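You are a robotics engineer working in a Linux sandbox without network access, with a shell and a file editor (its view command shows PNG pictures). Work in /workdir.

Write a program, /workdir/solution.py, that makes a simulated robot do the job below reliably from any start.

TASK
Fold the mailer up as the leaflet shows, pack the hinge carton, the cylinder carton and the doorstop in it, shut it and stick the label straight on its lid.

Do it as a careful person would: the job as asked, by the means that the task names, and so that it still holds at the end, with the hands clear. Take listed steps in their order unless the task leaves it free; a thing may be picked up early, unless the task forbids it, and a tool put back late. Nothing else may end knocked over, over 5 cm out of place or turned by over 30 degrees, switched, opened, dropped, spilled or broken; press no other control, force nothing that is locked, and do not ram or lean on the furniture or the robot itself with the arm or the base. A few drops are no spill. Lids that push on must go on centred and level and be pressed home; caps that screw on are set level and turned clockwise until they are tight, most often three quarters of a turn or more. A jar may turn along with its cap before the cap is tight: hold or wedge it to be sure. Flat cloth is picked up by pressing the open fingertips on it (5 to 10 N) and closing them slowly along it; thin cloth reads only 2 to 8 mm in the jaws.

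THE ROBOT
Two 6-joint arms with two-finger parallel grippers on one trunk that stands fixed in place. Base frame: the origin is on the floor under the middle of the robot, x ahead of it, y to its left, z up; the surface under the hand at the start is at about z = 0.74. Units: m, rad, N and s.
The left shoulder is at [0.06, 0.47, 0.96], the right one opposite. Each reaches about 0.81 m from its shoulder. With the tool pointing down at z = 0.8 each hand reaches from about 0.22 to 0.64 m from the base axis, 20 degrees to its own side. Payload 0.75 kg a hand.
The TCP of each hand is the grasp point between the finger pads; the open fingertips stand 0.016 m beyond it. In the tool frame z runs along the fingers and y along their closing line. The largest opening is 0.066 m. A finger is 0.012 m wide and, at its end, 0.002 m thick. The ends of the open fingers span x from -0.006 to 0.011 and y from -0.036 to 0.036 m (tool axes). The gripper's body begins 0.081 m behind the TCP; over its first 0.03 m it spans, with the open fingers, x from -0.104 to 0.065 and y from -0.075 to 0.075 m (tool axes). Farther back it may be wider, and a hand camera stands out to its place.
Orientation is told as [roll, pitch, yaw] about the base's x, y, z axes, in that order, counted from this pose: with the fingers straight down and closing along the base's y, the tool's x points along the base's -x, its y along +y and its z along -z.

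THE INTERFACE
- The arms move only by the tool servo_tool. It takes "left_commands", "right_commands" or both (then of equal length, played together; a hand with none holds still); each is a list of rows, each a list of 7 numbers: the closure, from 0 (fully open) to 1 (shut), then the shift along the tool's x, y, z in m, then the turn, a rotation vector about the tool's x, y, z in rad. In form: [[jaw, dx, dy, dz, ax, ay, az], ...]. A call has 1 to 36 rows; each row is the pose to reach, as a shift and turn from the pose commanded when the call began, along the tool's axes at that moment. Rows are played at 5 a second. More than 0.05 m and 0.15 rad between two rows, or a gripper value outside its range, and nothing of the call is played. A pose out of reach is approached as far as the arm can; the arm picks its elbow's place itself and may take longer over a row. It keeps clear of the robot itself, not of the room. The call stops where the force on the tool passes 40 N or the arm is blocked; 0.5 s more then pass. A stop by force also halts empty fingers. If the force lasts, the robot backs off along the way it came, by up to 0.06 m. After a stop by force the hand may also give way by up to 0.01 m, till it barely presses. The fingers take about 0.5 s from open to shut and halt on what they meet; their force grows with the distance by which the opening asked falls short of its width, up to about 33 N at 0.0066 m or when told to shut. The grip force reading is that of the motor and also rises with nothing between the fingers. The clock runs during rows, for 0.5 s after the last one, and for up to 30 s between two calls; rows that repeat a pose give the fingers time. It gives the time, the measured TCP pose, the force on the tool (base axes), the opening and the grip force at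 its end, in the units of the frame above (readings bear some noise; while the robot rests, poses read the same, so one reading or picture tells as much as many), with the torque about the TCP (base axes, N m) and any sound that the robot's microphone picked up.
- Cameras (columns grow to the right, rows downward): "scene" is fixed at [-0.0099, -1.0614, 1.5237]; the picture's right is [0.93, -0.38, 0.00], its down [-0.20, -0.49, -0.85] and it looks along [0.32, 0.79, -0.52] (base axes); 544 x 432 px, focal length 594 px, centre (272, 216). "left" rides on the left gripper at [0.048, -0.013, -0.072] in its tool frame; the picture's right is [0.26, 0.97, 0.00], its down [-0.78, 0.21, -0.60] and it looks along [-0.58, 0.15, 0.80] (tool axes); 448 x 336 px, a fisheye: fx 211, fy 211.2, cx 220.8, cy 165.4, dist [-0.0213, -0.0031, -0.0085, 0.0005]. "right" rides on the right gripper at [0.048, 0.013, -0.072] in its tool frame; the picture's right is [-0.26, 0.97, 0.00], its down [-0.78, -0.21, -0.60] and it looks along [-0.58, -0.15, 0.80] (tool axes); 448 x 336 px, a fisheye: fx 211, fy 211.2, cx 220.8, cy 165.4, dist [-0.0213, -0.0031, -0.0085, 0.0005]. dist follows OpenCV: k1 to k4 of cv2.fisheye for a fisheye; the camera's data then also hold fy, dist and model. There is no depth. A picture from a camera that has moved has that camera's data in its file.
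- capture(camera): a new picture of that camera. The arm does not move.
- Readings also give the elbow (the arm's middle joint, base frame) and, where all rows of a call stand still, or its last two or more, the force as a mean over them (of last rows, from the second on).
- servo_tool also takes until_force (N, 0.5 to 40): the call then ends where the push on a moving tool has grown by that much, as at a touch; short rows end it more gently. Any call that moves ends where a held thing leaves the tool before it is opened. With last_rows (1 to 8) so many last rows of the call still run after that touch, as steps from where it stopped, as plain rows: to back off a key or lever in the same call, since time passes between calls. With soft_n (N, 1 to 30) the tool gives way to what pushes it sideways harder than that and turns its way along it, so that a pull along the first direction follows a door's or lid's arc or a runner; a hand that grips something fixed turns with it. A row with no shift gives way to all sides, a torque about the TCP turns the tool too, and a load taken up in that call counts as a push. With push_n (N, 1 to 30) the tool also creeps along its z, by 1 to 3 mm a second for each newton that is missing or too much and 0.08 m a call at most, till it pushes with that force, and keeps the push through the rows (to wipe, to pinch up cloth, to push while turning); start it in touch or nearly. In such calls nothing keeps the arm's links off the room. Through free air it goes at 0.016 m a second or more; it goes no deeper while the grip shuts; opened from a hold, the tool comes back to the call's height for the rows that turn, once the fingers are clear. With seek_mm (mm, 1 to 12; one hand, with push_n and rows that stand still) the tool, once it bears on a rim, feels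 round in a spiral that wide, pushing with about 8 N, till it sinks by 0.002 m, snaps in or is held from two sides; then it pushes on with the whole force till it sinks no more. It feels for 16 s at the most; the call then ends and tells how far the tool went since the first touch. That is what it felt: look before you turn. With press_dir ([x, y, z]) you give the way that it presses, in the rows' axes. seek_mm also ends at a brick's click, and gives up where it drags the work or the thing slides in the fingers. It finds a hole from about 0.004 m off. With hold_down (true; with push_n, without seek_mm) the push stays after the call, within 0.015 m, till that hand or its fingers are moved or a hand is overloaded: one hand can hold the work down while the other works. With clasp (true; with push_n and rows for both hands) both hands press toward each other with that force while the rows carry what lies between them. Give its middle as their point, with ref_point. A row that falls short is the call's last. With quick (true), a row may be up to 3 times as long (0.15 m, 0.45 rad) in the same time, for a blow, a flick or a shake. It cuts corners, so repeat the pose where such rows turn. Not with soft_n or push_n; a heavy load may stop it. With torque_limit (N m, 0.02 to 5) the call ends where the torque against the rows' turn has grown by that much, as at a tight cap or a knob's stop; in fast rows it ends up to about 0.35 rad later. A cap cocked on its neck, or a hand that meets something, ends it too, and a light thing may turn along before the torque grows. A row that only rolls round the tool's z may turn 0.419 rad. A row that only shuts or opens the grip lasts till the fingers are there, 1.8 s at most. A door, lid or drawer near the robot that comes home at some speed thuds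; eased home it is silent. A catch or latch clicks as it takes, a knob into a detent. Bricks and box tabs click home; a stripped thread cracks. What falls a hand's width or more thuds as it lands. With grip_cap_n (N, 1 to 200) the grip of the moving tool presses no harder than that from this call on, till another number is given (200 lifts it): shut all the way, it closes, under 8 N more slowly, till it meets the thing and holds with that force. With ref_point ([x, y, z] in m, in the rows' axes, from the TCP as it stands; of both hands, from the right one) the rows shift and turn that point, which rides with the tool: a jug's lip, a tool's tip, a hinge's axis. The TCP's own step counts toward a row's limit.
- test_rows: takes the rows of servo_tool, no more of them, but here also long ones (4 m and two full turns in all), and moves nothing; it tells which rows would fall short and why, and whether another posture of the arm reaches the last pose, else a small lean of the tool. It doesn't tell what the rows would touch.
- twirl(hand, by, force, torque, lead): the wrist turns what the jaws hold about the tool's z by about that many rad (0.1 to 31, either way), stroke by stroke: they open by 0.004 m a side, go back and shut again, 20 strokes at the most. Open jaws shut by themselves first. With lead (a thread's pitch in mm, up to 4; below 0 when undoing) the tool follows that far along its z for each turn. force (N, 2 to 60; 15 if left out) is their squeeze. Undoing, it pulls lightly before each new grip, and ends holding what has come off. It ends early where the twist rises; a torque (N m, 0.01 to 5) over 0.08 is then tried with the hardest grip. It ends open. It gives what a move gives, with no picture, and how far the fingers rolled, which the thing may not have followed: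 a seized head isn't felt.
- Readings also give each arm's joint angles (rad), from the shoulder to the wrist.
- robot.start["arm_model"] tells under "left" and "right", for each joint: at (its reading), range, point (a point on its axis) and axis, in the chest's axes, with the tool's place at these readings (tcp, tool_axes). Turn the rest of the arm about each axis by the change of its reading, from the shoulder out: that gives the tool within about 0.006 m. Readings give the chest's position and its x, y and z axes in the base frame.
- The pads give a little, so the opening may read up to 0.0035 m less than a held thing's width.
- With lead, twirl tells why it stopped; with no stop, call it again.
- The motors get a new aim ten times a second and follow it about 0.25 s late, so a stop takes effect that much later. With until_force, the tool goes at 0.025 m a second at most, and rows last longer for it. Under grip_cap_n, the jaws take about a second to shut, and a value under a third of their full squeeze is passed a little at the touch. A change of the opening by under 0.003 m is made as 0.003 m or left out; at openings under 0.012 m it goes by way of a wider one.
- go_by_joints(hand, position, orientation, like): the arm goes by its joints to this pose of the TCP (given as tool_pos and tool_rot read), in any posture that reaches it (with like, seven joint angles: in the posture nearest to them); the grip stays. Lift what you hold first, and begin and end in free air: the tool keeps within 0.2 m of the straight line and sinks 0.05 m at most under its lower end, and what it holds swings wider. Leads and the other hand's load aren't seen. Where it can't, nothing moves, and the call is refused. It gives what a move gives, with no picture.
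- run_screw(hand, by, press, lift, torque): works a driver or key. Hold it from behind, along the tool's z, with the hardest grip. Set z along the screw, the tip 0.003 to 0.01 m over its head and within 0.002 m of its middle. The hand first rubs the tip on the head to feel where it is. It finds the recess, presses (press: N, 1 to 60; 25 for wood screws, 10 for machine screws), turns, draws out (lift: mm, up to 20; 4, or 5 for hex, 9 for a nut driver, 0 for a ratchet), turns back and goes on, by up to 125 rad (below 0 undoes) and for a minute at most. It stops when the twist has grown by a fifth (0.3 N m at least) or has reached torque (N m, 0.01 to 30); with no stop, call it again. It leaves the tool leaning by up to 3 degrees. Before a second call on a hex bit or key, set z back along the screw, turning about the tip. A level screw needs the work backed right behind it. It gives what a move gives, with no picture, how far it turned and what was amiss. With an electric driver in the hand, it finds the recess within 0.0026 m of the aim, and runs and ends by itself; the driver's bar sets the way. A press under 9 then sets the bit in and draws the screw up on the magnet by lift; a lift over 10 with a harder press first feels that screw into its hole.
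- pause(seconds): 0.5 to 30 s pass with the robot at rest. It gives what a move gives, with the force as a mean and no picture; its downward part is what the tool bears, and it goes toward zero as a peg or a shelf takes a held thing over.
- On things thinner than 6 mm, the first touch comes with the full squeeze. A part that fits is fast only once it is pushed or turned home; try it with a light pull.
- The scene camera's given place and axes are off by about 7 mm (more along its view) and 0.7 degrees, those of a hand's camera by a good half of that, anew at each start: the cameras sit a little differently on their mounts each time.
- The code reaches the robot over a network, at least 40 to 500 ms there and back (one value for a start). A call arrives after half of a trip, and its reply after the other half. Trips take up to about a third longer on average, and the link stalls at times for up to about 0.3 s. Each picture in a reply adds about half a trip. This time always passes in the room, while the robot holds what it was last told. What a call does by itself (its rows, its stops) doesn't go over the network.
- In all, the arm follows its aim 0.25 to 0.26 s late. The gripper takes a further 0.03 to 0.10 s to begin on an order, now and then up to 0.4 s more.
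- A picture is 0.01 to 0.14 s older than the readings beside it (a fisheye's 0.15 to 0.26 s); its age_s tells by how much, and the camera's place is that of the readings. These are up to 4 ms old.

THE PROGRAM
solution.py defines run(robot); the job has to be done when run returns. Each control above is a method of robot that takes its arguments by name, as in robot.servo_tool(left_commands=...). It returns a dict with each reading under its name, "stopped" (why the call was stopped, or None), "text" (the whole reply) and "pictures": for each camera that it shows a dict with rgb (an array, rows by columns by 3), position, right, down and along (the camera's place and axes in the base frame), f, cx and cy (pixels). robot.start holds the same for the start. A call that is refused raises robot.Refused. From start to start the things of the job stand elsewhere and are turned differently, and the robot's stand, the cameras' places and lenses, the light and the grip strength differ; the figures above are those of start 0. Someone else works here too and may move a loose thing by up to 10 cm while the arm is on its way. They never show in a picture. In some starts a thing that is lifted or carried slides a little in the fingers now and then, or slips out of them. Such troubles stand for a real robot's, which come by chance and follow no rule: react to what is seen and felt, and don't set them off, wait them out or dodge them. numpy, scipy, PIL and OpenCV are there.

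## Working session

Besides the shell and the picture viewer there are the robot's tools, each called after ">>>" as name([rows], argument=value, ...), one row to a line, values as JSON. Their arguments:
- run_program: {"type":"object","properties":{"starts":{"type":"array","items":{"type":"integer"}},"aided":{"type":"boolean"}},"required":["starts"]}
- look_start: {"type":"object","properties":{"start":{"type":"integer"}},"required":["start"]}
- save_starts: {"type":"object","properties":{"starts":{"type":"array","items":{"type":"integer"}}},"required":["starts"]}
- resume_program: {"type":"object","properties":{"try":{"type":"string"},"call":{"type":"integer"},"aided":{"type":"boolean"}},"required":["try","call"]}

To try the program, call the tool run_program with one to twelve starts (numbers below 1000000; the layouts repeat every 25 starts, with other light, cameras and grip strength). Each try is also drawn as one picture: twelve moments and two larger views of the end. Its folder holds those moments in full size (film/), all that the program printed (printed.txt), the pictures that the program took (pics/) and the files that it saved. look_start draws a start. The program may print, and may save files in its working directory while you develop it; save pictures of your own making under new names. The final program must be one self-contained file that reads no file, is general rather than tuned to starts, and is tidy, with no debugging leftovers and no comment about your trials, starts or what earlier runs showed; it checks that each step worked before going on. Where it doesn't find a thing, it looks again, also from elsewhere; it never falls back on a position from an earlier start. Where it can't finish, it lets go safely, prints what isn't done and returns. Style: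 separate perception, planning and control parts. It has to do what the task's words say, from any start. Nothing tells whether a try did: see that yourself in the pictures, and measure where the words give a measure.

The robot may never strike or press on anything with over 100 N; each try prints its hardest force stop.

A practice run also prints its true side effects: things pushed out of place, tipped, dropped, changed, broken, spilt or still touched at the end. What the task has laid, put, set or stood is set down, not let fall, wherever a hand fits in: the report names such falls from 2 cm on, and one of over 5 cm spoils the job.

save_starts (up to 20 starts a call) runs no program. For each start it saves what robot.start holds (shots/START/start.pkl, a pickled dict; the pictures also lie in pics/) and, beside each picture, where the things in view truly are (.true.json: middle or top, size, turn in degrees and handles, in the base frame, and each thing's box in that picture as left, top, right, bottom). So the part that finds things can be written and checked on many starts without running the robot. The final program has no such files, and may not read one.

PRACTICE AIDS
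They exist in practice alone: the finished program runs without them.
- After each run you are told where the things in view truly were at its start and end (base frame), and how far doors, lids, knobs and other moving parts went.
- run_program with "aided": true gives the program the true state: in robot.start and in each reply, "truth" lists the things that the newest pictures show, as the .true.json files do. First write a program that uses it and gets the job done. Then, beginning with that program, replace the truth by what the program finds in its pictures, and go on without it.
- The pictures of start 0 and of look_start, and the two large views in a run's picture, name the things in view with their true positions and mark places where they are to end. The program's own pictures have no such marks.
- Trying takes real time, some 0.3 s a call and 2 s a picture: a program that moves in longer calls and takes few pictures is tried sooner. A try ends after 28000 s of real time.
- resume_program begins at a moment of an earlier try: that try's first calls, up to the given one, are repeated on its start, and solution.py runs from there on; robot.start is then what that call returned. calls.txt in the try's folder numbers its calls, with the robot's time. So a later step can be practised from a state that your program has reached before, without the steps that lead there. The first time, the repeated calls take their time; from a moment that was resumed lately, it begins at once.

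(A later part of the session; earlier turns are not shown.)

```bash
cd /workdir && cat dev/harness.py dev/steps.py dev/check.py dev/sel.py solution.py
```

```text
import sys, os, glob, pickle, time, types
import numpy as np, cv2
def build():
    return ''.join(open(f).read() for f in sorted(glob.glob('/workdir/src/[a-z]_*.py')))
sol=types.ModuleType('sol'); sys.modules['sol']=sol
for f in sorted(glob.glob('/workdir/src/[a-z]_*.py')): exec(compile(open(f).read(),f,'exec'),sol.__dict__)
from sol import *
np.set_printoptions(precision=1,suppress=True,linewidth=170)
def draw(view,mailer=None,S=1.5):
    im=cv2.resize(view.rgb.astype(np.uint8)[:,:,::-1],None,fx=S,fy=S,interpolation=cv2.INTER_CUBIC)
    if mailer is not None:
        E=Edges(mailer,view)
        if len(E.index):
          off,w=E.search(view,np.full(len(E.index),2.5)); ok=(w>.2)&(abs(off)<1.6)
          for p,o,k in zip((E.pixels+.5)*S-.5,E.outline,ok): cv2.circle(im,(int(round(p[0])),int(round(p[1]))),1,((0,255,0) if o else (255,255,0)) if k else ((0,0,255) if o else (255,0,255)),-1)
    return im if view.name=='scene' else im[::-1,::-1].copy()
def grid(ims,n):
    h=max(i.shape[0] for i in ims); w=max(i.shape[1] for i in ims)
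    ims=[np.pad(i,((0,h-i.shape[0]),(0,w-i.shape[1]),(0,0))) for i in ims]; ims+=[ims[0]*0]*(-len(ims)%n)
    return np.vstack([np.hstack(ims[r:r+n]) for r in range(0,len(ims),n)])
def short(n): return n.replace('mailer ','').replace(' wall','').replace('lid wing','wing').replace(' flap','')
class Logged:
    def __init__(s,robot,n=0): s._r=robot; s.n=n; s.start=robot.start; s.Refused=robot.Refused; s.truth={}; s.fresh={}; s.time=0; s._note(robot.start)
    def _note(s,r):
        s.time=r.get('time_s',s.time)
        t=r.get('truth')
        if t and r.get('pictures'):
            for x in (t['things'] if isinstance(t,dict) else t): s.truth[short(x['name'])]=x; s.fresh[short(x['name'])]=x
    def __getattr__(s,k):
        if k.startswith('_'): raise AttributeError(k)
        f=getattr(s._r,k)
        def g(**kw):
            try: r=f(**kw)
            finally: s.n+=1
            s._note(r)
            for l in r['text'].splitlines():
                if not any(w in l for w in('_tool_','_force','_mean force','_torque','_opening','joint angles','_elbow','chest ','time_s','allow a turn','stops so far')) and l!='taken': print(f'  [{s.n}]',l[:260])
            return r
        return g
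    def angles(s):
        f,s.fresh=s.fresh,{}
        m=f.get('mailer')
        for w,sg in(('back',1),('front',-1)):
            e=f.get('left '+w+' ear') or f.get('right '+w+' ear')
            if m and e and w not in f and abs(e['now'])<8:
                d=turn(-EZ*(m['yaw']+90)*DEG)@(np.array(e['centre'])-m['centre']); a=np.arctan2(d[2],sg*d[0]-.0615)/DEG
                if abs(a)>4: f[w+'~']={'now':a}
        return (f"mailer {m['centre']} {m['yaw']+90} t{m['tilt']} " if m else '')+' '.join(f"{k.replace('right ','R').replace('left ','L')}={v['now']:.0f}" for k,v in f.items() if 'now' in v and abs(v['now'])>.6)
def save(obj,rig,name):
    r=rig.robot; rig.robot=None; pickle.dump((obj,r.n),open(f'ck_{name}.pkl','wb')); rig.robot=r; print(f'CHECKPOINT {name} call {r.n} t={r.time}')
def restore(robot,run,name):
    obj,n=pickle.load(open(glob.glob(f'/workdir/runs/{run}*/ck_{name}.pkl')[0],'rb'))
    rig=obj if isinstance(obj,Rig) else obj.rig
    for a in rig.arms.values(): a.__dict__.setdefault('trim',np.zeros(6))
    rig.robot=Logged(robot,n); return obj
SHOTS=[]
def shot(rig,label,names=('left','right','scene'),overlay=False):
    vs=[]
    for n in names:
        v=rig.look(n); vs.append(v); im=draw(v,rig.estimator.mailer if overlay else None,1 if n!='scene' else .8235)[:336]
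        cv2.putText(im,label,(5,20),0,.6,(0,255,255),2); SHOTS.append(im)
    print(label,'|',rig.robot.angles(),'|',*[f'{h[0]}:{rig.estimator.mailer.base.inverse()(rig.tip(h).p)*1e3} Fz{rig.arms[h].force[2]:.0f} o{rig.arms[h].opening*1e3:.1f}' for h in HANDS])
    pickle.dump((vs,rig.estimator,dict(rig.robot.truth)),open(f'shot_{len(SHOTS):03d}.pkl','wb'))
    cv2.imwrite('shots.png',grid(SHOTS[-24:],4))
    return vs
class X:
    """experiment helper: holds are for the left hand in the mailer frame"""
    def __init__(s,rig): s.rig=rig; s.est=rig.estimator
    @property
    def B(s): return s.est.mailer.base
    def W(s,h,k): return k.sided(h).moved(s.B)
    def at(s,h,f=0): t=s.rig.tip(h); return s.B.inverse()(t((0,f*SIDE[h]*t.opening/2,0)))*1e3
    def go(s,h,keys,**kw):
        r=s.rig.move({h:[s.W(h,k) for k in keys]},**kw)
        if r: raise SystemExit('STOP '+r)
    def to(s,h,k,z=.13):
        t=s.rig.tip(h); g=s.W(h,k); up=lambda a:a.shifted(EZ*max(0,TABLE_Z+z-a.p[2]))
        s.rig.move({h:[up(t).opened(s.rig.aim(h).opening)]},speed=.2); s.rig.swing({h:up(g)}); s.rig.move({h:[g]},speed=.18)
    def prise(s,h,F,fwd=0,top=45,J=66):
        near,touch,rock=F.prise(fwd,top,J); s.to(h,near[0]); s.go(h,near[1:]); s.go(h,touch,speed=.02,touching=True)
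        s.push(h,[rock[0].opened(J*MM)],11,speed=.05); s.rig.grip(h,closure(J*MM-.01),grip_cap_n=3)
        s.push(h,[k.opened(J*MM-.01) for k in rock[1:]],11,spin=.5); s.ang('prise top')
        s.go(h,[rock[-1].opened(.066).backed(.03),rock[-1].opened(.066).shifted(EZ*.08)],grip_cap_n=200); s.ang('prised')
    def push(s,h,keys,n,**kw):
        r=s.rig.move({h:[s.rig.pressing(h,s.W(h,k),n) for k in keys]},touching=True,**kw)
        if r: raise SystemExit('STOP '+r)
    def shot(s,label,names=('left','right','scene'),**kw): return shot(s.rig,label,names,**kw)
    def ang(s,label=''):
        s.rig.robot.capture(camera='scene'); print(label,s.rig.robot.angles())
    def see(s,h,exp={},spread=8,slide=.003,flat=False):
        s.est.expect(exp,spread); s.est.loosen(slide,min(slide*8,.06)); v=s.rig.look(h); sh=(s.est.observe_flat if flat else s.est.observe)(v); m=s.est.mailer
        print(f'see {h} {sh:.2f} {m.place*[1e3,1e3,57.3]}',' '.join(f'{k}={m.degrees(k):.1f}~{s.est.doubt(k):.1f}' for k in HINGES if abs(m.degrees(k))>.6 or k in exp),'| TRUE',s.rig.robot.angles())
        im=draw(v,m,1); SHOTS.append(im); cv2.imwrite('shots.png',grid(SHOTS[-24:],4)); pickle.dump(([v],s.est,dict(s.rig.robot.truth)),open(f'shot_{len(SHOTS):03d}.pkl','wb'))
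from harness import *
L,R='left','right'
def wall(rig,x,w,h=L):
    F=ear_flap(w); n=f'{h} {w} ear'
    P=Flap(F.crease[:2],EY,55.4,0)
    fw=15 if w=='back' else 0; x.to(h,P.prise(fw,35)[0][0]); x.see(h,slide=.004)
    x.prise(h,P,fw,35); x.see(h,{n:6},slide=.003)
    s=F.scoop(42,30); x.to(h,s[0]); x.go(h,s[1:2]); x.go(h,s[2:],speed=.03,touching=True); print('scoop',x.at(h),s[-1].p*1e3,rig.arms[h].force)
    e=EAR_BEND[0]
    x.go(h,[F.outer_finger(F.point(r,a),45,30) for r,a in ((49,15),(48,28),(42,38))]+[F.outer_finger(F.point(28,e-1),e,30)],speed=.04)
    x.go(h,[ear_pinch(w,0,5)],speed=.04,rest=2); x.ang('pinched')
    for K in((11,22,33,44),(55,66),(77,88,99,110),(121,132),(139,146)):
        x.go(h,[ear_pinch(w,k,5) for k in K],speed=.05,spin=.4,touching=True); x.ang(f'{K[-1]}')
    x.go(h,[ear_pinch(w,k,10) for k in (132,110,88,77)],speed=.05,spin=.4); k=ear_pinch(w,77,14)
    x.go(h,[k,k.backed(.045),k.backed(.045).shifted(EZ*.06)],speed=.08); x.shot('free',(h,'scene'))
def ear(rig,x,w,h,ang):
    K=ear_sweep(w,ang); x.to(h,K[0]); x.go(h,K[1:],speed=.07); x.shot('ear',(h,'scene'))
    x.go(h,[K[-3],K[-3].backed(.07)],speed=.12)
def hold(rig,x,h):
    x.to(h,inner_wall_hold(70)); x.see(h,slide=.004); x.go(h,[inner_wall_hold(12)]); x.push(h,[resting(inner_wall_hold(0),2.8)],10,speed=.03); z=x.at(h); rig.felt(h,TABLE_Z+CARD); print('felt',z,x.at(h),rig.arms[h].force)
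def side(rig,x,h):
    x.prise(h,SIDE_FLAP,0,42,61); s,r=side_lift(); x.to(h,s[0]); x.go(h,s[1:2]); x.go(h,s[2:],speed=.03,touching=True); print('scoop',x.at(h),s[-1].p*1e3,rig.arms[h].force)
    x.go(h,r,speed=.06); x.shot('up',(h,'scene'))
    for k in side_roll():
        x.go(h,[k],speed=.05,touching=True,grip_cap_n=15,rest=1); x.shot(f'{k.opening*1e3:.0f}',(h,'scene'))
"""dev: clearance of planned holds (mailer frame) from panels, table, stand, other hand; reach; drawing"""
import sys; sys.path.insert(0,'/workdir/dev')
from harness import *
from layouts import Fake
from scipy.spatial import ConvexHull
FLAT=Mailer((0,0,0),{k:0 for k in HINGES}); DOWN=Pose((0,0,-TABLE_Z))
def panel_points(p):
    g=np.mgrid[-.13:.31:.002,-.24:.24:.002].reshape(2,-1).T
    g=g[p.outside_by(g)<=0]
    c=p.corners[:,:2]; e=np.vstack([np.linspace(a,b,int(np.linalg.norm(b-a)/.001)+2) for a,b in zip(c,np.roll(c,-1,0))])
    g=np.vstack([g,e]); return np.vstack([np.c_[g,np.zeros(len(g))],np.c_[g,np.full(len(g),CARD)]])
PTS={n:panel_points(p) for n,p in PANELS.items()}
PN=['f+','b+','f-','b-','body','neck','d405','eye']
def hulls(op): return [ConvexHull(p).equations for p in gripper_parts(op)]
def clear(hold,m,limit=.008):
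    out=[]; H=hulls(hold.opening); parts=gripper_parts(hold.opening)
    for n in PANELS:
        q=(hold.inverse()@DOWN@m.frame[n])(PTS[n]); best=[]
        for k,E in enumerate(H):
            lo,hi=parts[k].min(0)-limit,parts[k].max(0)+limit
            w=q[((q>lo)&(q<hi)).all(1)]
            if len(w):
                d=(w@E[:,:3].T+E[:,3]).max(1).min()
                if d<limit: best.append((d,PN[k]))
        out+=[f"{n.replace('left ','L').replace('right ','R')}:{k}{d*1e3:+.0f}" for d,k in sorted(best)[:2]]
    return out
def surface(hold):
    P=[]
    for p in gripper_parts(hold.opening):
        s=np.linspace(0,1,9)[:,None,None,None]; P.append((p[:,None]*s+p[None]*(1-s)).reshape(-1,3))
    return hold(np.vstack(P))
def between(a,b):
    q=a.inverse()(surface(b)); r=b.inverse()(surface(a))
    return min(min((w@E[:,:3].T+E[:,3]).max(1).min() for E in hulls(h.opening)) for w,h in((q,a),(r,b)))
RIG=Rig(Fake(21))
def report(hand,keys,place=(.37,0,0),other=None,q=None):
    B=on_table(place[0],place[1],place[2]*DEG); q=RIG.estimator.joints_for(hand,B@keys[0][0]) if q is None else q
    if q is None: print('NOIK at first'); q=RIG.arms[hand].q
    prev=RIG.estimator.tip(hand,q)
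    for hold,ang in keys:
        m=FLAT.folded(ang); g=B@hold; q0=q
        for s in np.linspace(0,1,12)[1:]:
            q1=RIG.estimator.joints_for(hand,Pose.toward(prev,g,s),q)
            if q1 is not None: q=q1
        prev=g
        S=surface(hold); W=B(S); low=W[W[:,2]<.86]
        body=hold(np.vstack(gripper_parts(hold.opening)[4:]))[:,2].min()
        print(f"{str(hold.p*1e3):22s} o{hold.opening*1e3:2.0f} z{S[:,2].min()*1e3:3.0f}/{body*1e3:3.0f} st{(low[:,0].min()-.175)*1e3 if len(low) else 999:4.0f}",
              'NOIK' if q1 is None else f"q3 {q[2]:.2f} q4 {q[3]:.1f} q5 {q[4]:.2f} q6 {q[5]:.1f}", f"oth{between(hold,other)*1e3:.0f}" if other is not None else '',*clear(hold,m))
    return q
def render(items,views=((200,25),(270,0),(180,0),(180,89)),S=1.0,size=420,centre=(0,60,70)):
    rows=[]
    for holds,ang in items:
        m=FLAT.folded(ang); ims=[]
        for az,el in views:
            d=np.array([np.cos(az*DEG)*np.cos(el*DEG),np.sin(az*DEG)*np.cos(el*DEG),np.sin(el*DEG)]); r=unit(np.cross(EZ,d)); u=np.cross(d,r)
            px=lambda P:np.round(np.c_[(P*1e3-centre)@r,-(P*1e3-centre)@u]*S+size/2).astype(np.int32)
            im=np.full((size,size,3),255,np.uint8); faces=[]
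            for n in PANELS: c=DOWN(m.corners(n)); faces.append((c.mean(0)@d-(1 if abs(c[:,2]).max()<.004 else 0),px(c),(110,170,215)))
            for h in holds:
                for p in gripper_parts(h.opening): c=h(p); faces.append((c.mean(0)@d,cv2.convexHull(px(c))[:,0],(120,120,120)))
            for _,c,col in sorted(faces,key=lambda f:f[0]):
                o=im.copy(); cv2.fillConvexPoly(o,c,col); im=cv2.addWeighted(im,.35,o,.65,0); cv2.polylines(im,[c],True,(0,0,0),1)
            ims.append(im)
        rows+=ims
    cv2.imwrite('/workdir/tmp/a.png',grid(rows,4))
"""sel.py run i j k ... : small mosaic of chosen shots (negative = from the end)"""
import sys,glob; sys.path.insert(0,'/workdir/dev')
from harness import *
fs=sorted(glob.glob(f'/workdir/runs/{sys.argv[1]}*/shot_*.pkl')); ims=[]
for i in sys.argv[2:]:
    vs,est,_=pickle.load(open(fs[int(i.rstrip('o'))],'rb'))
    for v in vs:
        im=draw(v,est.mailer if i.endswith('o') else None,1 if v.name!='scene' else 2)
        if v.name=='scene':
            c=(v.project(est.mailer.base((0.02,0,0.06)))*2).astype(int); y,x=np.clip(c[1]-168,0,864-336),np.clip(c[0]-224,0,1088-448); im=im[y:y+336,x:x+448].copy()
        cv2.putText(im,i,(5,20),0,.6,(0,255,255),2); ims.append(im)
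cv2.imwrite('/workdir/tmp/a.png',grid(ims,min(4,len(ims)))); print(len(fs))
import sys; sys.path.insert(0,'/workdir/dev')
from steps import *
def run(robot):
    rig=restore(robot,'035','ears'); x=X(rig)
    side(rig,x,R); k=side_roll()[-1].opened(.03); x.go(R,[k,k.shifted(EZ*.1)],grip_cap_n=200); x.shot('free',(R,'scene')); save(rig,rig,'rolled')
```

```bash
cd /workdir && cat src/b_perception.py
```

```text
# ======================================================================================
# Perception
# ======================================================================================

def sample(image, pixels, fill=0.0):
    return map_coordinates(image, [pixels[..., 1], pixels[..., 0]], order=1, cval=fill)


class View:
    """A picture, with the best estimate of where its camera stood."""

    def __init__(self, name, data, joints, grippers):
        self.name, self.joints, self.grippers = name, joints, grippers
        self.lens = Lens(data)
        axes = np.column_stack([data["right"], data["down"], data["along"]])
        self.told = Pose(data["position"], Rotation.from_matrix(axes).as_matrix())
        self.pose = self.told
        self.rgb = np.asarray(data["rgb"], np.float32)
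        r, g, b = (gaussian_filter(self.rgb[..., k], 0.6) for k in range(3))
        self.tone = r - 0.65 * g
        self.bright = np.maximum(np.maximum(r, g), b)
        self.redness, self.yellowness = (r - g) / (r + g + 8), (g - b) / (g + b + 8)
        self.card = ((self.redness > -0.04) & (self.redness < 0.25) & (r > 45)
                     & (self.redness + self.yellowness > 0.13))
        self.table = (self.redness < -0.08) & (self.yellowness > -0.1) & (self.yellowness < 0.2)
        self.hidden = self.bright < 16

    def project(self, points):
        return self.lens.project(self.pose.inverse()(points))

    def rays(self, pixels):
        return self.lens.rays(pixels) @ self.pose.R.T

    def at_height(self, pixels, z):
        rays = self.rays(pixels)
        return self.pose.p + rays * (z - self.pose.p[2]) / np.minimum(rays[..., 2:], -1e-3)

    def hide_grippers(self, tips):
        """Mask what the grippers cover, given the poses of their fingertips."""
        cover = np.zeros(self.tone.shape, np.uint8)
        for hand, tip in tips.items():
            parts = gripper_parts(self.grippers[hand])
            for part in parts[:4] if hand == self.name else parts:
                points = self.pose.inverse()(tip(part))
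                if hand != self.name and points[:, 2].min() < 0.01:
                    continue
                shares = np.linspace(0, 1, 5)[:, None, None, None]
                points = (points[:, None] * shares + points[None] * (1 - shares)).reshape(-1, 3)
                pixels = self.lens.project(points[points[:, 2] > -0.01]).clip(-2000, 2000)
                if len(pixels) > 2:
                    cv2.fillConvexPoly(cover, cv2.convexHull(pixels.astype(np.int32)), 1)
        cover = cv2.dilate(cover, np.ones((9, 9))) > 0
        grey = (np.abs(self.redness) < 0.07) & (np.abs(self.redness + self.yellowness) < 0.12)
        body = (grey & (self.bright < 110)) | (self.bright < 16)
        body |= cover & ~self.table & ((self.bright < 85) | ~self.card)
        body = cv2.morphologyEx(body.astype(np.uint8), cv2.MORPH_OPEN, np.ones((4, 4)))
        self.hidden = cv2.dilate(body, np.ones((3, 3))) > 0

    def seen(self, pixels):
        return sample(self.hidden.astype(np.float32), pixels, 1.0) < 0.2


class Rim:
    """Points spaced along the outlines of all panels and slots of the flat blank."""

    STEP = 5 * MM

    def __init__(self):
        names, points, outward = [], [], []
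        for name, panel in PANELS.items():
            corners = panel.corners
            lines = list(zip(corners, np.roll(corners, -1, 0)))
            if name == "floor":
                for sx in (1, -1):
                    for sy in (1, -1):
                        a, b, c, d = (np.array([sx * x, sy * y, 0]) * MM + EZ * CARD / 2
                                      for x, y in ((20, 93), (45, 93), (45, 98), (20, 98)))
                        lines += [(b, a), (a, d), (c, b)] if sx * sy > 0 else [(a, b), (d, a), (b, c)]
            for a, b in lines:
                count = max(1, int(np.linalg.norm(b - a) / self.STEP))
                for share in (np.arange(count) + 0.5) / count:
                    point = a + (b - a) * share
                    notch = point[0] < -0.124 and abs(point[1]) < 0.014
                    tab = abs(point[1]) > 0.232 and 0.017 < abs(point[0]) < 0.046
                    if not notch and not tab:
                        names.append(name)
                        points.append(point)
                        outward.append(np.cross(unit(b - a), EZ))
        self.row = np.array([list(PANELS).index(name) for name in names])
        self.points, self.outward = np.array(points), np.array(outward)
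        self.moved_by = np.array([[hinge in carried_by(name) for hinge in HINGES] for name in names])
        self.slot = (self.row == 0) & (np.abs(self.points[:, 0]) < 0.05) & (np.abs(self.points[:, 1]) < 0.1)


RIM = Rim()


class Edges:
    """The edges that a mailer of a given shape would show in a view."""

    def __init__(self, mailer, view, only=None):
        eye = view.pose.p
        index = np.arange(len(RIM.row)) if only is None else np.flatnonzero(only)
        row = RIM.row[index]
        Rs = np.array([frame.R for frame in (mailer.frame[name] for name in PANELS)])
        ps = np.array([mailer.frame[name].p for name in PANELS])
        normal = Rs[row, :, 2]
        points = np.einsum("nij,nj->ni", Rs[row], RIM.points[index]) + ps[row]
        outward = np.einsum("nij,nj->ni", Rs[row], RIM.outward[index])
        facing = (unit(eye - points) * normal).sum(1)
        points = points + normal * np.sign(facing)[:, None] * CARD / 2
        pixels = view.project(points)
        along = unit(view.project(points + np.cross(normal, outward) * 1e-4) - pixels)
        across = np.column_stack([-along[:, 1], along[:, 0]])
        across *= np.sign(((view.project(points + outward * 1e-4) - pixels) * across).sum(1))[:, None]
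        keep = view.seen(pixels) & (np.abs(facing) > 0.15)
        index, row, points, pixels, across, normal = (
            v[keep] for v in (index, row, points, pixels, across, normal))
        depth = np.linalg.norm(points - eye, axis=1)
        own = np.arange(len(PANELS))[:, None] == row
        inside = np.where(own, np.inf, mailer.cast(eye, view.rays(pixels - across * 1.0)))
        beyond = np.where(own, np.inf, mailer.cast(eye, view.rays(pixels + across * 3.0)))
        behind, neighbour = beyond.min(0), Rs[beyond.argmin(0), :, 2]
        outline = np.isinf(behind)
        flush = (np.abs((neighbour * normal).sum(1)) > 0.85) & (np.abs(behind - depth) < 0.02)
        keep = (inside.min(0) > depth - 0.002) & (outline | (~flush & (behind > depth - 0.006)))
        keep &= ~(RIM.slot[index] & ~outline)
        self.index, self.points, self.pixels, self.across, self.outline = (
            v[keep] for v in (index, points, pixels, across, outline))

    def strength(self, view, offsets):
        """How much each place across each edge looks like that edge, from 0 to 1."""
        places = self.pixels[:, None] + offsets[None, :, None] * self.across[:, None]
        step = self.across[:, None]
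        near, far = sample(view.tone, places - step * 0.7), sample(view.tone, places + step * 0.7)
        contrast = (near - far) / (sample(view.tone, places - step * 2).clip(0) + 25)
        inner = np.abs(near - far) / ((near + far).clip(0) / 2 + 25)
        card, table = view.card.astype(np.float32), view.table.astype(np.float32)
        from_card = sample(card, places - step * 2)
        to_card = np.minimum(sample(card, places + step * 2.5), sample(card, places + step * 5))
        to_table = np.maximum(sample(table, places + step * 2.5), sample(table, places + step * 5))
        to_other = np.where(RIM.slot[self.index, None], 1.0, (1 - to_card) * (0.5 + 0.5 * to_table))
        value = np.where(self.outline[:, None], contrast.clip(0) * 3 * to_other, inner * 5 * to_card)
        value *= from_card * view.seen(places + step * 2) * view.seen(places - step * 2)
        return value / (1 + value)

    def search(self, view, reach):
        """The offset of the likeliest true edge from each expected one, and a weight for it."""
        offsets = np.arange(-np.ceil(reach.max()) - 1, np.ceil(reach.max()) + 1.01, 0.5)
        value = self.strength(view, offsets)
        mid, before, after = value[:, 1:-1], value[:, :-2], value[:, 2:]
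        peak = (mid >= before) & (mid > after) & (np.abs(offsets[1:-1]) <= reach[:, None])
        best = (peak * mid * np.exp(-(offsets[1:-1] / reach[:, None]) ** 2)).argmax(1)
        rows = np.arange(len(best))
        a, b, c = before[rows, best], mid[rows, best], after[rows, best]
        offset = offsets[1:-1][best] + 0.25 * (a - c) / np.minimum(a - 2 * b + c, -1e-6)
        weight = peak[rows, best] * ((b - 0.2) / 0.25).clip(0, 1) * np.where(self.outline, 1.0, 0.5)
        return offset, weight

    def slopes(self, mailer, view):
        """How the edges move in the picture with the mailer's place, its creases and the camera."""
        moves = [view.project(self.points + axis * 1e-5) - self.pixels for axis in np.eye(3)]
        pull = np.column_stack([(move * self.across).sum(1) for move in moves]) / 1e-5
        columns = [pull[:, :2], np.cross(self.points - mailer.base.p, pull)[:, 2:]]
        for k, name in enumerate(HINGES):
            pivot, axis = mailer.hinge(name)
            columns.append((np.cross(self.points - pivot, pull) @ axis * RIM.moved_by[self.index, k])[:, None])
        return np.hstack(columns + [-pull, -np.cross(self.points - view.pose.p, pull)])


def top_view(view, image, corner, size, cell, z):
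    """An image of a view as seen from above: rows run along x, columns along y."""
    x, y = np.meshgrid(*(corner[k] + np.arange(size[k]) * cell for k in (0, 1)), indexing="ij")
    points = np.stack([x, y, np.full_like(x, z)], -1)
    pixels = view.project(points)
    ahead = (points - view.pose.p) @ view.pose.R[:, 2] > 0.02
    return sample(image.astype(np.float32), pixels) * (view.seen(pixels) & ahead)


def match_blank(views, yaws, near=None):
    """The place (x, y, yaw) where the flat blank best fits the views, and the share that fits."""
    cell, half = 4 * MM, 85
    corner, size = np.array([-0.25, -0.75]), (300, 376)
    plan = sum(top_view(v, v.card * 1.0 - v.table, corner, size, cell, TABLE_Z) for v in views).clip(-1, 1)
    plan = plan.astype(np.float32)
    best = (-np.inf, None, 0.0)
    for yaw in yaws:
        shape = np.zeros((2 * half + 1,) * 2, np.uint8)
        for panel in PANELS.values():
            outline = (panel.corners @ turn(EZ * yaw).T)[:, 1::-1] / cell + half
            cv2.fillConvexPoly(shape, np.round(outline * 8).astype(np.int32), 1, shift=3)
        band = cv2.dilate(shape, np.ones((15, 15))) - cv2.erode(shape, np.ones((15, 15)))
        pattern = ((2.0 * shape - 1) * band + 0.3 * shape).astype(np.float32)
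        score = cv2.matchTemplate(plan, pattern, cv2.TM_CCORR)
        xs, ys = (corner[k] + (np.arange(score.shape[k]) + half) * cell for k in (0, 1))
        if near is not None:
            score[np.hypot(xs[:, None] - near[0], ys[None] - near[1]) > near[2]] = -np.inf
        i, j = np.unravel_index(score.argmax(), score.shape)
        if score[i, j] > best[0]:
            best = (score[i, j], np.array([xs[i], ys[j], yaw]), score[i, j] / np.abs(pattern).sum())
    return best[1:]


class Estimator:
    """A Kalman filter over the mailer's shape and the errors of the arms' and cameras' readings."""

    SHAPE = 3 + len(HINGES)
    ARM_SPREAD = np.r_[np.array([1, 0.8, 0.8, 2.5, 2.5, 2.5]) * DEG,       # joint offsets
                       np.array([2, 2, 5]) * MM,                            # the arm's foot
                       np.array([1, 1, 3]) * MM,                            # the gripper on the wrist
                       np.full(3, 3 * MM), np.full(3, 0.35 * DEG)]          # the camera on the gripper
    SCENE_SPREAD = np.r_[np.full(3, 8 * MM), np.full(3, 0.7 * DEG)]
    JITTER = np.r_[np.full(3, 0.8 * MM), np.full(3, 0.2 * DEG)]
    # Silhouettes of the open fingers as (x, z) in mm from the TCP: the camera's side, the far side.
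    FINGERS = ([(28, -34), (10, 15.7), (0, 15.9), (-1.9, -39.7)],
               [(21.7, -22.4), (9.6, 16), (0.2, 16), (-9, -22)])

    def __init__(self, kinematics):
        self.kinematics = kinematics
        n, m = self.SHAPE, len(self.ARM_SPREAD)
        self.part = {"left": slice(n, n + m), "right": slice(n + m, n + 2 * m),
                     "scene": slice(n + 2 * m, n + 2 * m + 6)}
        spread = np.r_[0.03, 0.03, 0.1, np.full(len(HINGES), 1e-3),
                       self.ARM_SPREAD, self.ARM_SPREAD, self.SCENE_SPREAD]
        self.x, self.P = np.zeros(len(spread)), np.diag(spread ** 2)

    @staticmethod
    def shape(x):
        return Mailer(x[:3], zip(HINGES, x[3:]))

    @property
    def mailer(self):
        return self.shape(self.x)

    def _index(self, name):
        return 3 + HINGES.index(name)

    def doubt(self, name):
        """The standard deviation of a crease's angle, in degrees."""
        k = self._index(name)
        return np.sqrt(self.P[k, k]) / DEG

    def _reset(self, k, value, spread):
        self.P[k, :] = self.P[:, k] = 0
        self.x[k], self.P[k, k] = value, spread ** 2

    def expect(self, angles, spread):
        """Take creases to be at about these angles, give or take `spread` (degrees)."""
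        for name, angle in angles.items():
            self._reset(self._index(name), angle * DEG, spread * DEG)

    def expect_place(self, place, shift, spin):
        for k, spread in enumerate((shift, shift, spin)):
            self._reset(k, place[k], spread)

    def loosen(self, shift=0.0, spin=0.0, creases=None):
        """Allow for the mailer having slid, and for creases having moved (by degrees)."""
        self.P[[0, 1, 2], [0, 1, 2]] += np.array([shift, shift, spin]) ** 2
        for name, spread in (creases or {}).items():
            self.P[self._index(name), self._index(name)] += (spread * DEG) ** 2

    def fix_calibration(self):
        self.P[self.SHAPE:, :] = self.P[:, self.SHAPE:] = 0

    def raise_arm(self, hand, by):
        """Correct the height of a hand's fingertips, leaving its camera where it was."""
        e = self.x[self.part[hand]]
        e[11] -= by
        e[14] += by

    def tool(self, hand, q):
        """Where the TCP truly is at these joint readings."""
        e = self.x[self.part[hand]]
        return self.kinematics[hand].forward(q + e[:6]).shifted(e[6:9]) @ Pose(e[9:12])

    def tip(self, hand, q):
        return self.tool(hand, q) @ Pose(TIP)

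    def joints_for(self, hand, tip, near=None):
        """The joint readings at which the fingertips truly take a pose, or None."""
        e = self.x[self.part[hand]]
        goal = tip.shifted(-e[6:9]) @ Pose(-TIP - e[9:12])
        q = self.kinematics[hand].inverse(goal, None if near is None else near + e[:6])
        return None if q is None else q - e[:6]

    def _mount(self, view):
        """A hand camera's pose on its gripper."""
        e = self.x[self.part[view.name]]
        told = self.kinematics[view.name].forward(view.joints[view.name]).inverse() @ view.told
        return Pose(told.p + e[12:15], turn(e[15:18]) @ told.R)

    def place(self, view):
        """Set a view's camera pose; return how that pose depends on the state."""
        part = self.part[view.name]
        e, slopes = self.x[part], np.zeros((6, len(self.x)))
        if view.name == "scene":
            view.pose = Pose(view.told.p + e[:3], turn(e[3:]) @ view.told.R)
            slopes[:, part] = np.eye(6)
        else:
            q = view.joints[view.name]
            tool = self.tool(view.name, q)
            view.pose = tool @ self._mount(view)
            joints = self.kinematics[view.name].jacobian(q + e[:6], view.pose.p - e[6:9])
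            both = np.kron(np.eye(2), tool.R)
            slopes[:, part] = np.hstack([joints, np.eye(6)[:, :3], both[:, :3], both])
        view.hide_grippers({hand: self.tip(hand, view.joints[hand]) for hand in HANDS})
        return slopes

    def fit_fingers(self, views):
        """Find how a hand camera sits on its mount, from its pictures of the open fingers."""
        view = views[0]
        image = gaussian_filter(np.max([v.rgb.max(2) for v in views], 0).clip(0, 130), 0.6)
        shifts = np.mgrid[-22:22.1:0.5, -22:22.1:0.5].reshape(2, -1).T
        for outline, side in zip(self.FINGERS, (-SIDE[view.name], SIDE[view.name])):
            mount = self._mount(view)
            corners = np.array([(x, side * 32.7, z) for x, z in outline]) * MM
            pixels = view.lens.project(mount.inverse()(corners))
            points, normals = [], []
            for a, b in zip(pixels[:-1], pixels[1:]):
                length, along = np.linalg.norm(b - a), unit(b - a)
                normal = np.array([-along[1], along[0]])
                normal *= np.sign(normal @ (a + b - pixels[0] - pixels[-1]))
                for point in a + np.arange(1.5, length - 1, 1.5)[:, None] * along:
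                    if np.linalg.norm(point - pixels[1]) < 35:
                        points.append(point)
                        normals.append(normal)
            places, normals = shifts[:, None] + np.array(points), np.array(normals) * 0.7
            shift = shifts[(sample(image, places + normals) - sample(image, places - normals)).mean(1).argmax()]
            end = corners[1:3].mean(0)
            H, first = np.zeros((2, len(self.x))), self.part[view.name].start + 12
            for k, d in enumerate(np.eye(6) * 1e-5):
                moved = Pose(mount.p + d[:3], turn(d[3:]) @ mount.R)
                H[:, first + k] = (view.lens.project(moved.inverse()(end))
                                   - view.lens.project(mount.inverse()(end))) / 1e-5
            gain = self.P @ H.T @ np.linalg.inv(H @ self.P @ H.T + np.eye(2) * 0.6 ** 2)
            self.x, self.P = self.x + gain @ shift, self.P - gain @ H @ self.P

    def observe(self, view, start=None):
        """Fit the mailer to a view. Return the share of its expected outline that was found.
        `start` is a first guess of the camera's error, as a shift and a turn."""
        n = self.SHAPE
        A = np.vstack([np.eye(len(self.x))[:n], self.place(view)])
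        S = A @ self.P @ A.T + np.diag(np.r_[np.full(n, 1e-10), self.JITTER ** 2])
        prior, camera = np.linalg.inv(S), view.pose
        z, fitted = np.zeros(n + 6), S
        if start is not None:
            z[n:] = start
        for loose in (1.0, 0.6, 0.35, 0.2, 0.1, 0.0, 0.0):
            mailer = self.shape(self.x[:n] + z[:n])
            view.pose = Pose(camera.p + z[n:n + 3], turn(z[n + 3:]) @ camera.R)
            edges = Edges(mailer, view)
            if len(edges.index) < 12:
                view.pose = camera
                return 0.0
            J = edges.slopes(mailer, view)
            spread = np.sqrt(((J @ (S * loose ** 2 + fitted * (loose < 1))) * J).sum(1))
            reach = (2.5 * spread + 2.5).clip(0, 8 + 24 * loose)
            offset, weight = edges.search(view, reach)
            scale, step = np.maximum(reach / 4, 0.8), np.zeros(n + 6)
            for _ in range(6):
                miss = offset - J @ step
                w = weight / (1 + (miss / scale / 1.5) ** 2) ** 2 / (2.5 * scale) ** 2
                fitted = np.linalg.inv(J.T @ (J * w[:, None]) + prior)
                step = fitted @ (J.T @ (w * offset) - prior @ z)
            z = z + step
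        self.edges, self.found = edges, (weight > 0.2) & (np.abs(miss) < 1.6)
        share = self.found[edges.outline].sum() / (edges.outline.sum() + 5)
        if share > 0.4:
            gain = self.P @ A.T @ prior
            self.x, self.P = self.x + gain @ z, self.P - gain @ (S - fitted) @ gain.T
        else:
            view.pose = camera
        return share

    def observe_flat(self, view):
        """As observe, for the flat blank and a camera whose pose may still be far off."""
        self.place(view)
        x, y, yaw = self.x[:3]
        seen, _ = match_blank([view], yaw + np.arange(-10, 11, 2.5) * DEG, (x, y, 0.06))
        fix = on_table(x, y, yaw) @ on_table(*seen).inverse()
        return self.observe(view, np.r_[fix(view.pose.p) - view.pose.p, rotvec(fix.R)])
```

```bash
cd /workdir && python dev/sel.py 036 0 1 2 3 4 5 6 7 && cat runs/036*/printed.txt | cut -c1-330
```

```text
8
prise top mailer [0.365, 0.003, 0.741] -1.0 t0 Rinner=6 Lback ear=66 Rfront ear=72 Lfront ear=70 Rback ear=63
prised mailer [0.366, 0.004, 0.742] 0.0 t0 Rinner=6 Rfront ear=71 Rback ear=64 Lback ear=66 Lfront ear=70
scoop [   0.5 -229.8    0.1] [  0.  226.6   0.7] [-6.2 -6.8  4.5]
up | mailer [0.369, 0.005, 0.742] 0.0 t0 Rtop=8 Router=79 Rinner=11 Rfront ear=82 Rback ear=83 Lback ear=66 Lfront ear=70 | l:[  6.2 212.8   3.9] Fz17 o65.9 r:[   0.8 -110.    53.7] Fz3 o0.0
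56 | mailer [0.369, 0.006, 0.758] 0.0 t9 Router=105 Rtop=6 Rfront ear=119 Rinner=11 Rback ear=118 Louter=9 Lback ear=66 Lfront ear=70 | l:[  6.2 212.8   3.9] Fz15 o65.9 r:[  2.4 -90.3  70.2] Fz-4 o55.9
54 | mailer [0.369, 0.005, 0.751] 0.0 t5 Router=122 Rtop=6 Rinner=11 Rfront ear=154 Louter=5 Rback ear=149 Lback ear=66 Lfront ear=70 | l:[  6.2 212.8   3.9] Fz15 o65.9 r:[  4.3 -86.8  59. ] Fz3 o55.5
48 | mailer [0.369, 0.005, 0.741] 0.0 t0 Rtop=11 Router=128 Rinner=11 Rfront ear=155 Rback ear=154 Lback ear=66 Lfront ear=70 | l:[  6.2 212.8   3.9] Fz14 o65.9 r:[  4.6 -86.   52.6] Fz11 o48.3
40 | mailer [0.369, 0.005, 0.741] 0.0 t0 Rtop=8 Router=133 Rinner=11 Rfront ear=144 Rback ear=143 front=23 Lback ear=66 | l:[  6.2 212.8   3.9] Fz15 o65.9 r:[  4.1 -78.9  48.1] Fz17 o39.7
26 | mailer [0.369, 0.005, 0.742] 0.0 t0 Router=130 Rtop=8 Rinner=11 Rfront ear=141 Rback ear=139 front=23 Lback ear=66 | l:[  6.2 212.8   3.9] Fz15 o65.9 r:[  3.9 -90.4  30.7] Fz7 o26.0
5 | mailer [0.369, 0.005, 0.742] 0.0 t0 Router=110 Rtop=8 Rfront ear=118 Rinner=12 Rback ear=113 Lfront ear=70 Lback ear=66 | l:[  6.2 212.8   3.9] Fz16 o65.9 r:[   2.2 -102.5   25.1] Fz-1 o12.5
free | mailer [0.37, 0.005, 0.742] 0.0 t0 Rinner=11 Rtop=8 Router=88 Rfront ear=89 Rback ear=88 Lfront ear=70 Lback ear=66 | l:[  6.2 212.8   3.9] Fz14 o65.9 r:[   1.7 -104.9  118.9] Fz-5 o30.2
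CHECKPOINT rolled call 197 t=256.5
```

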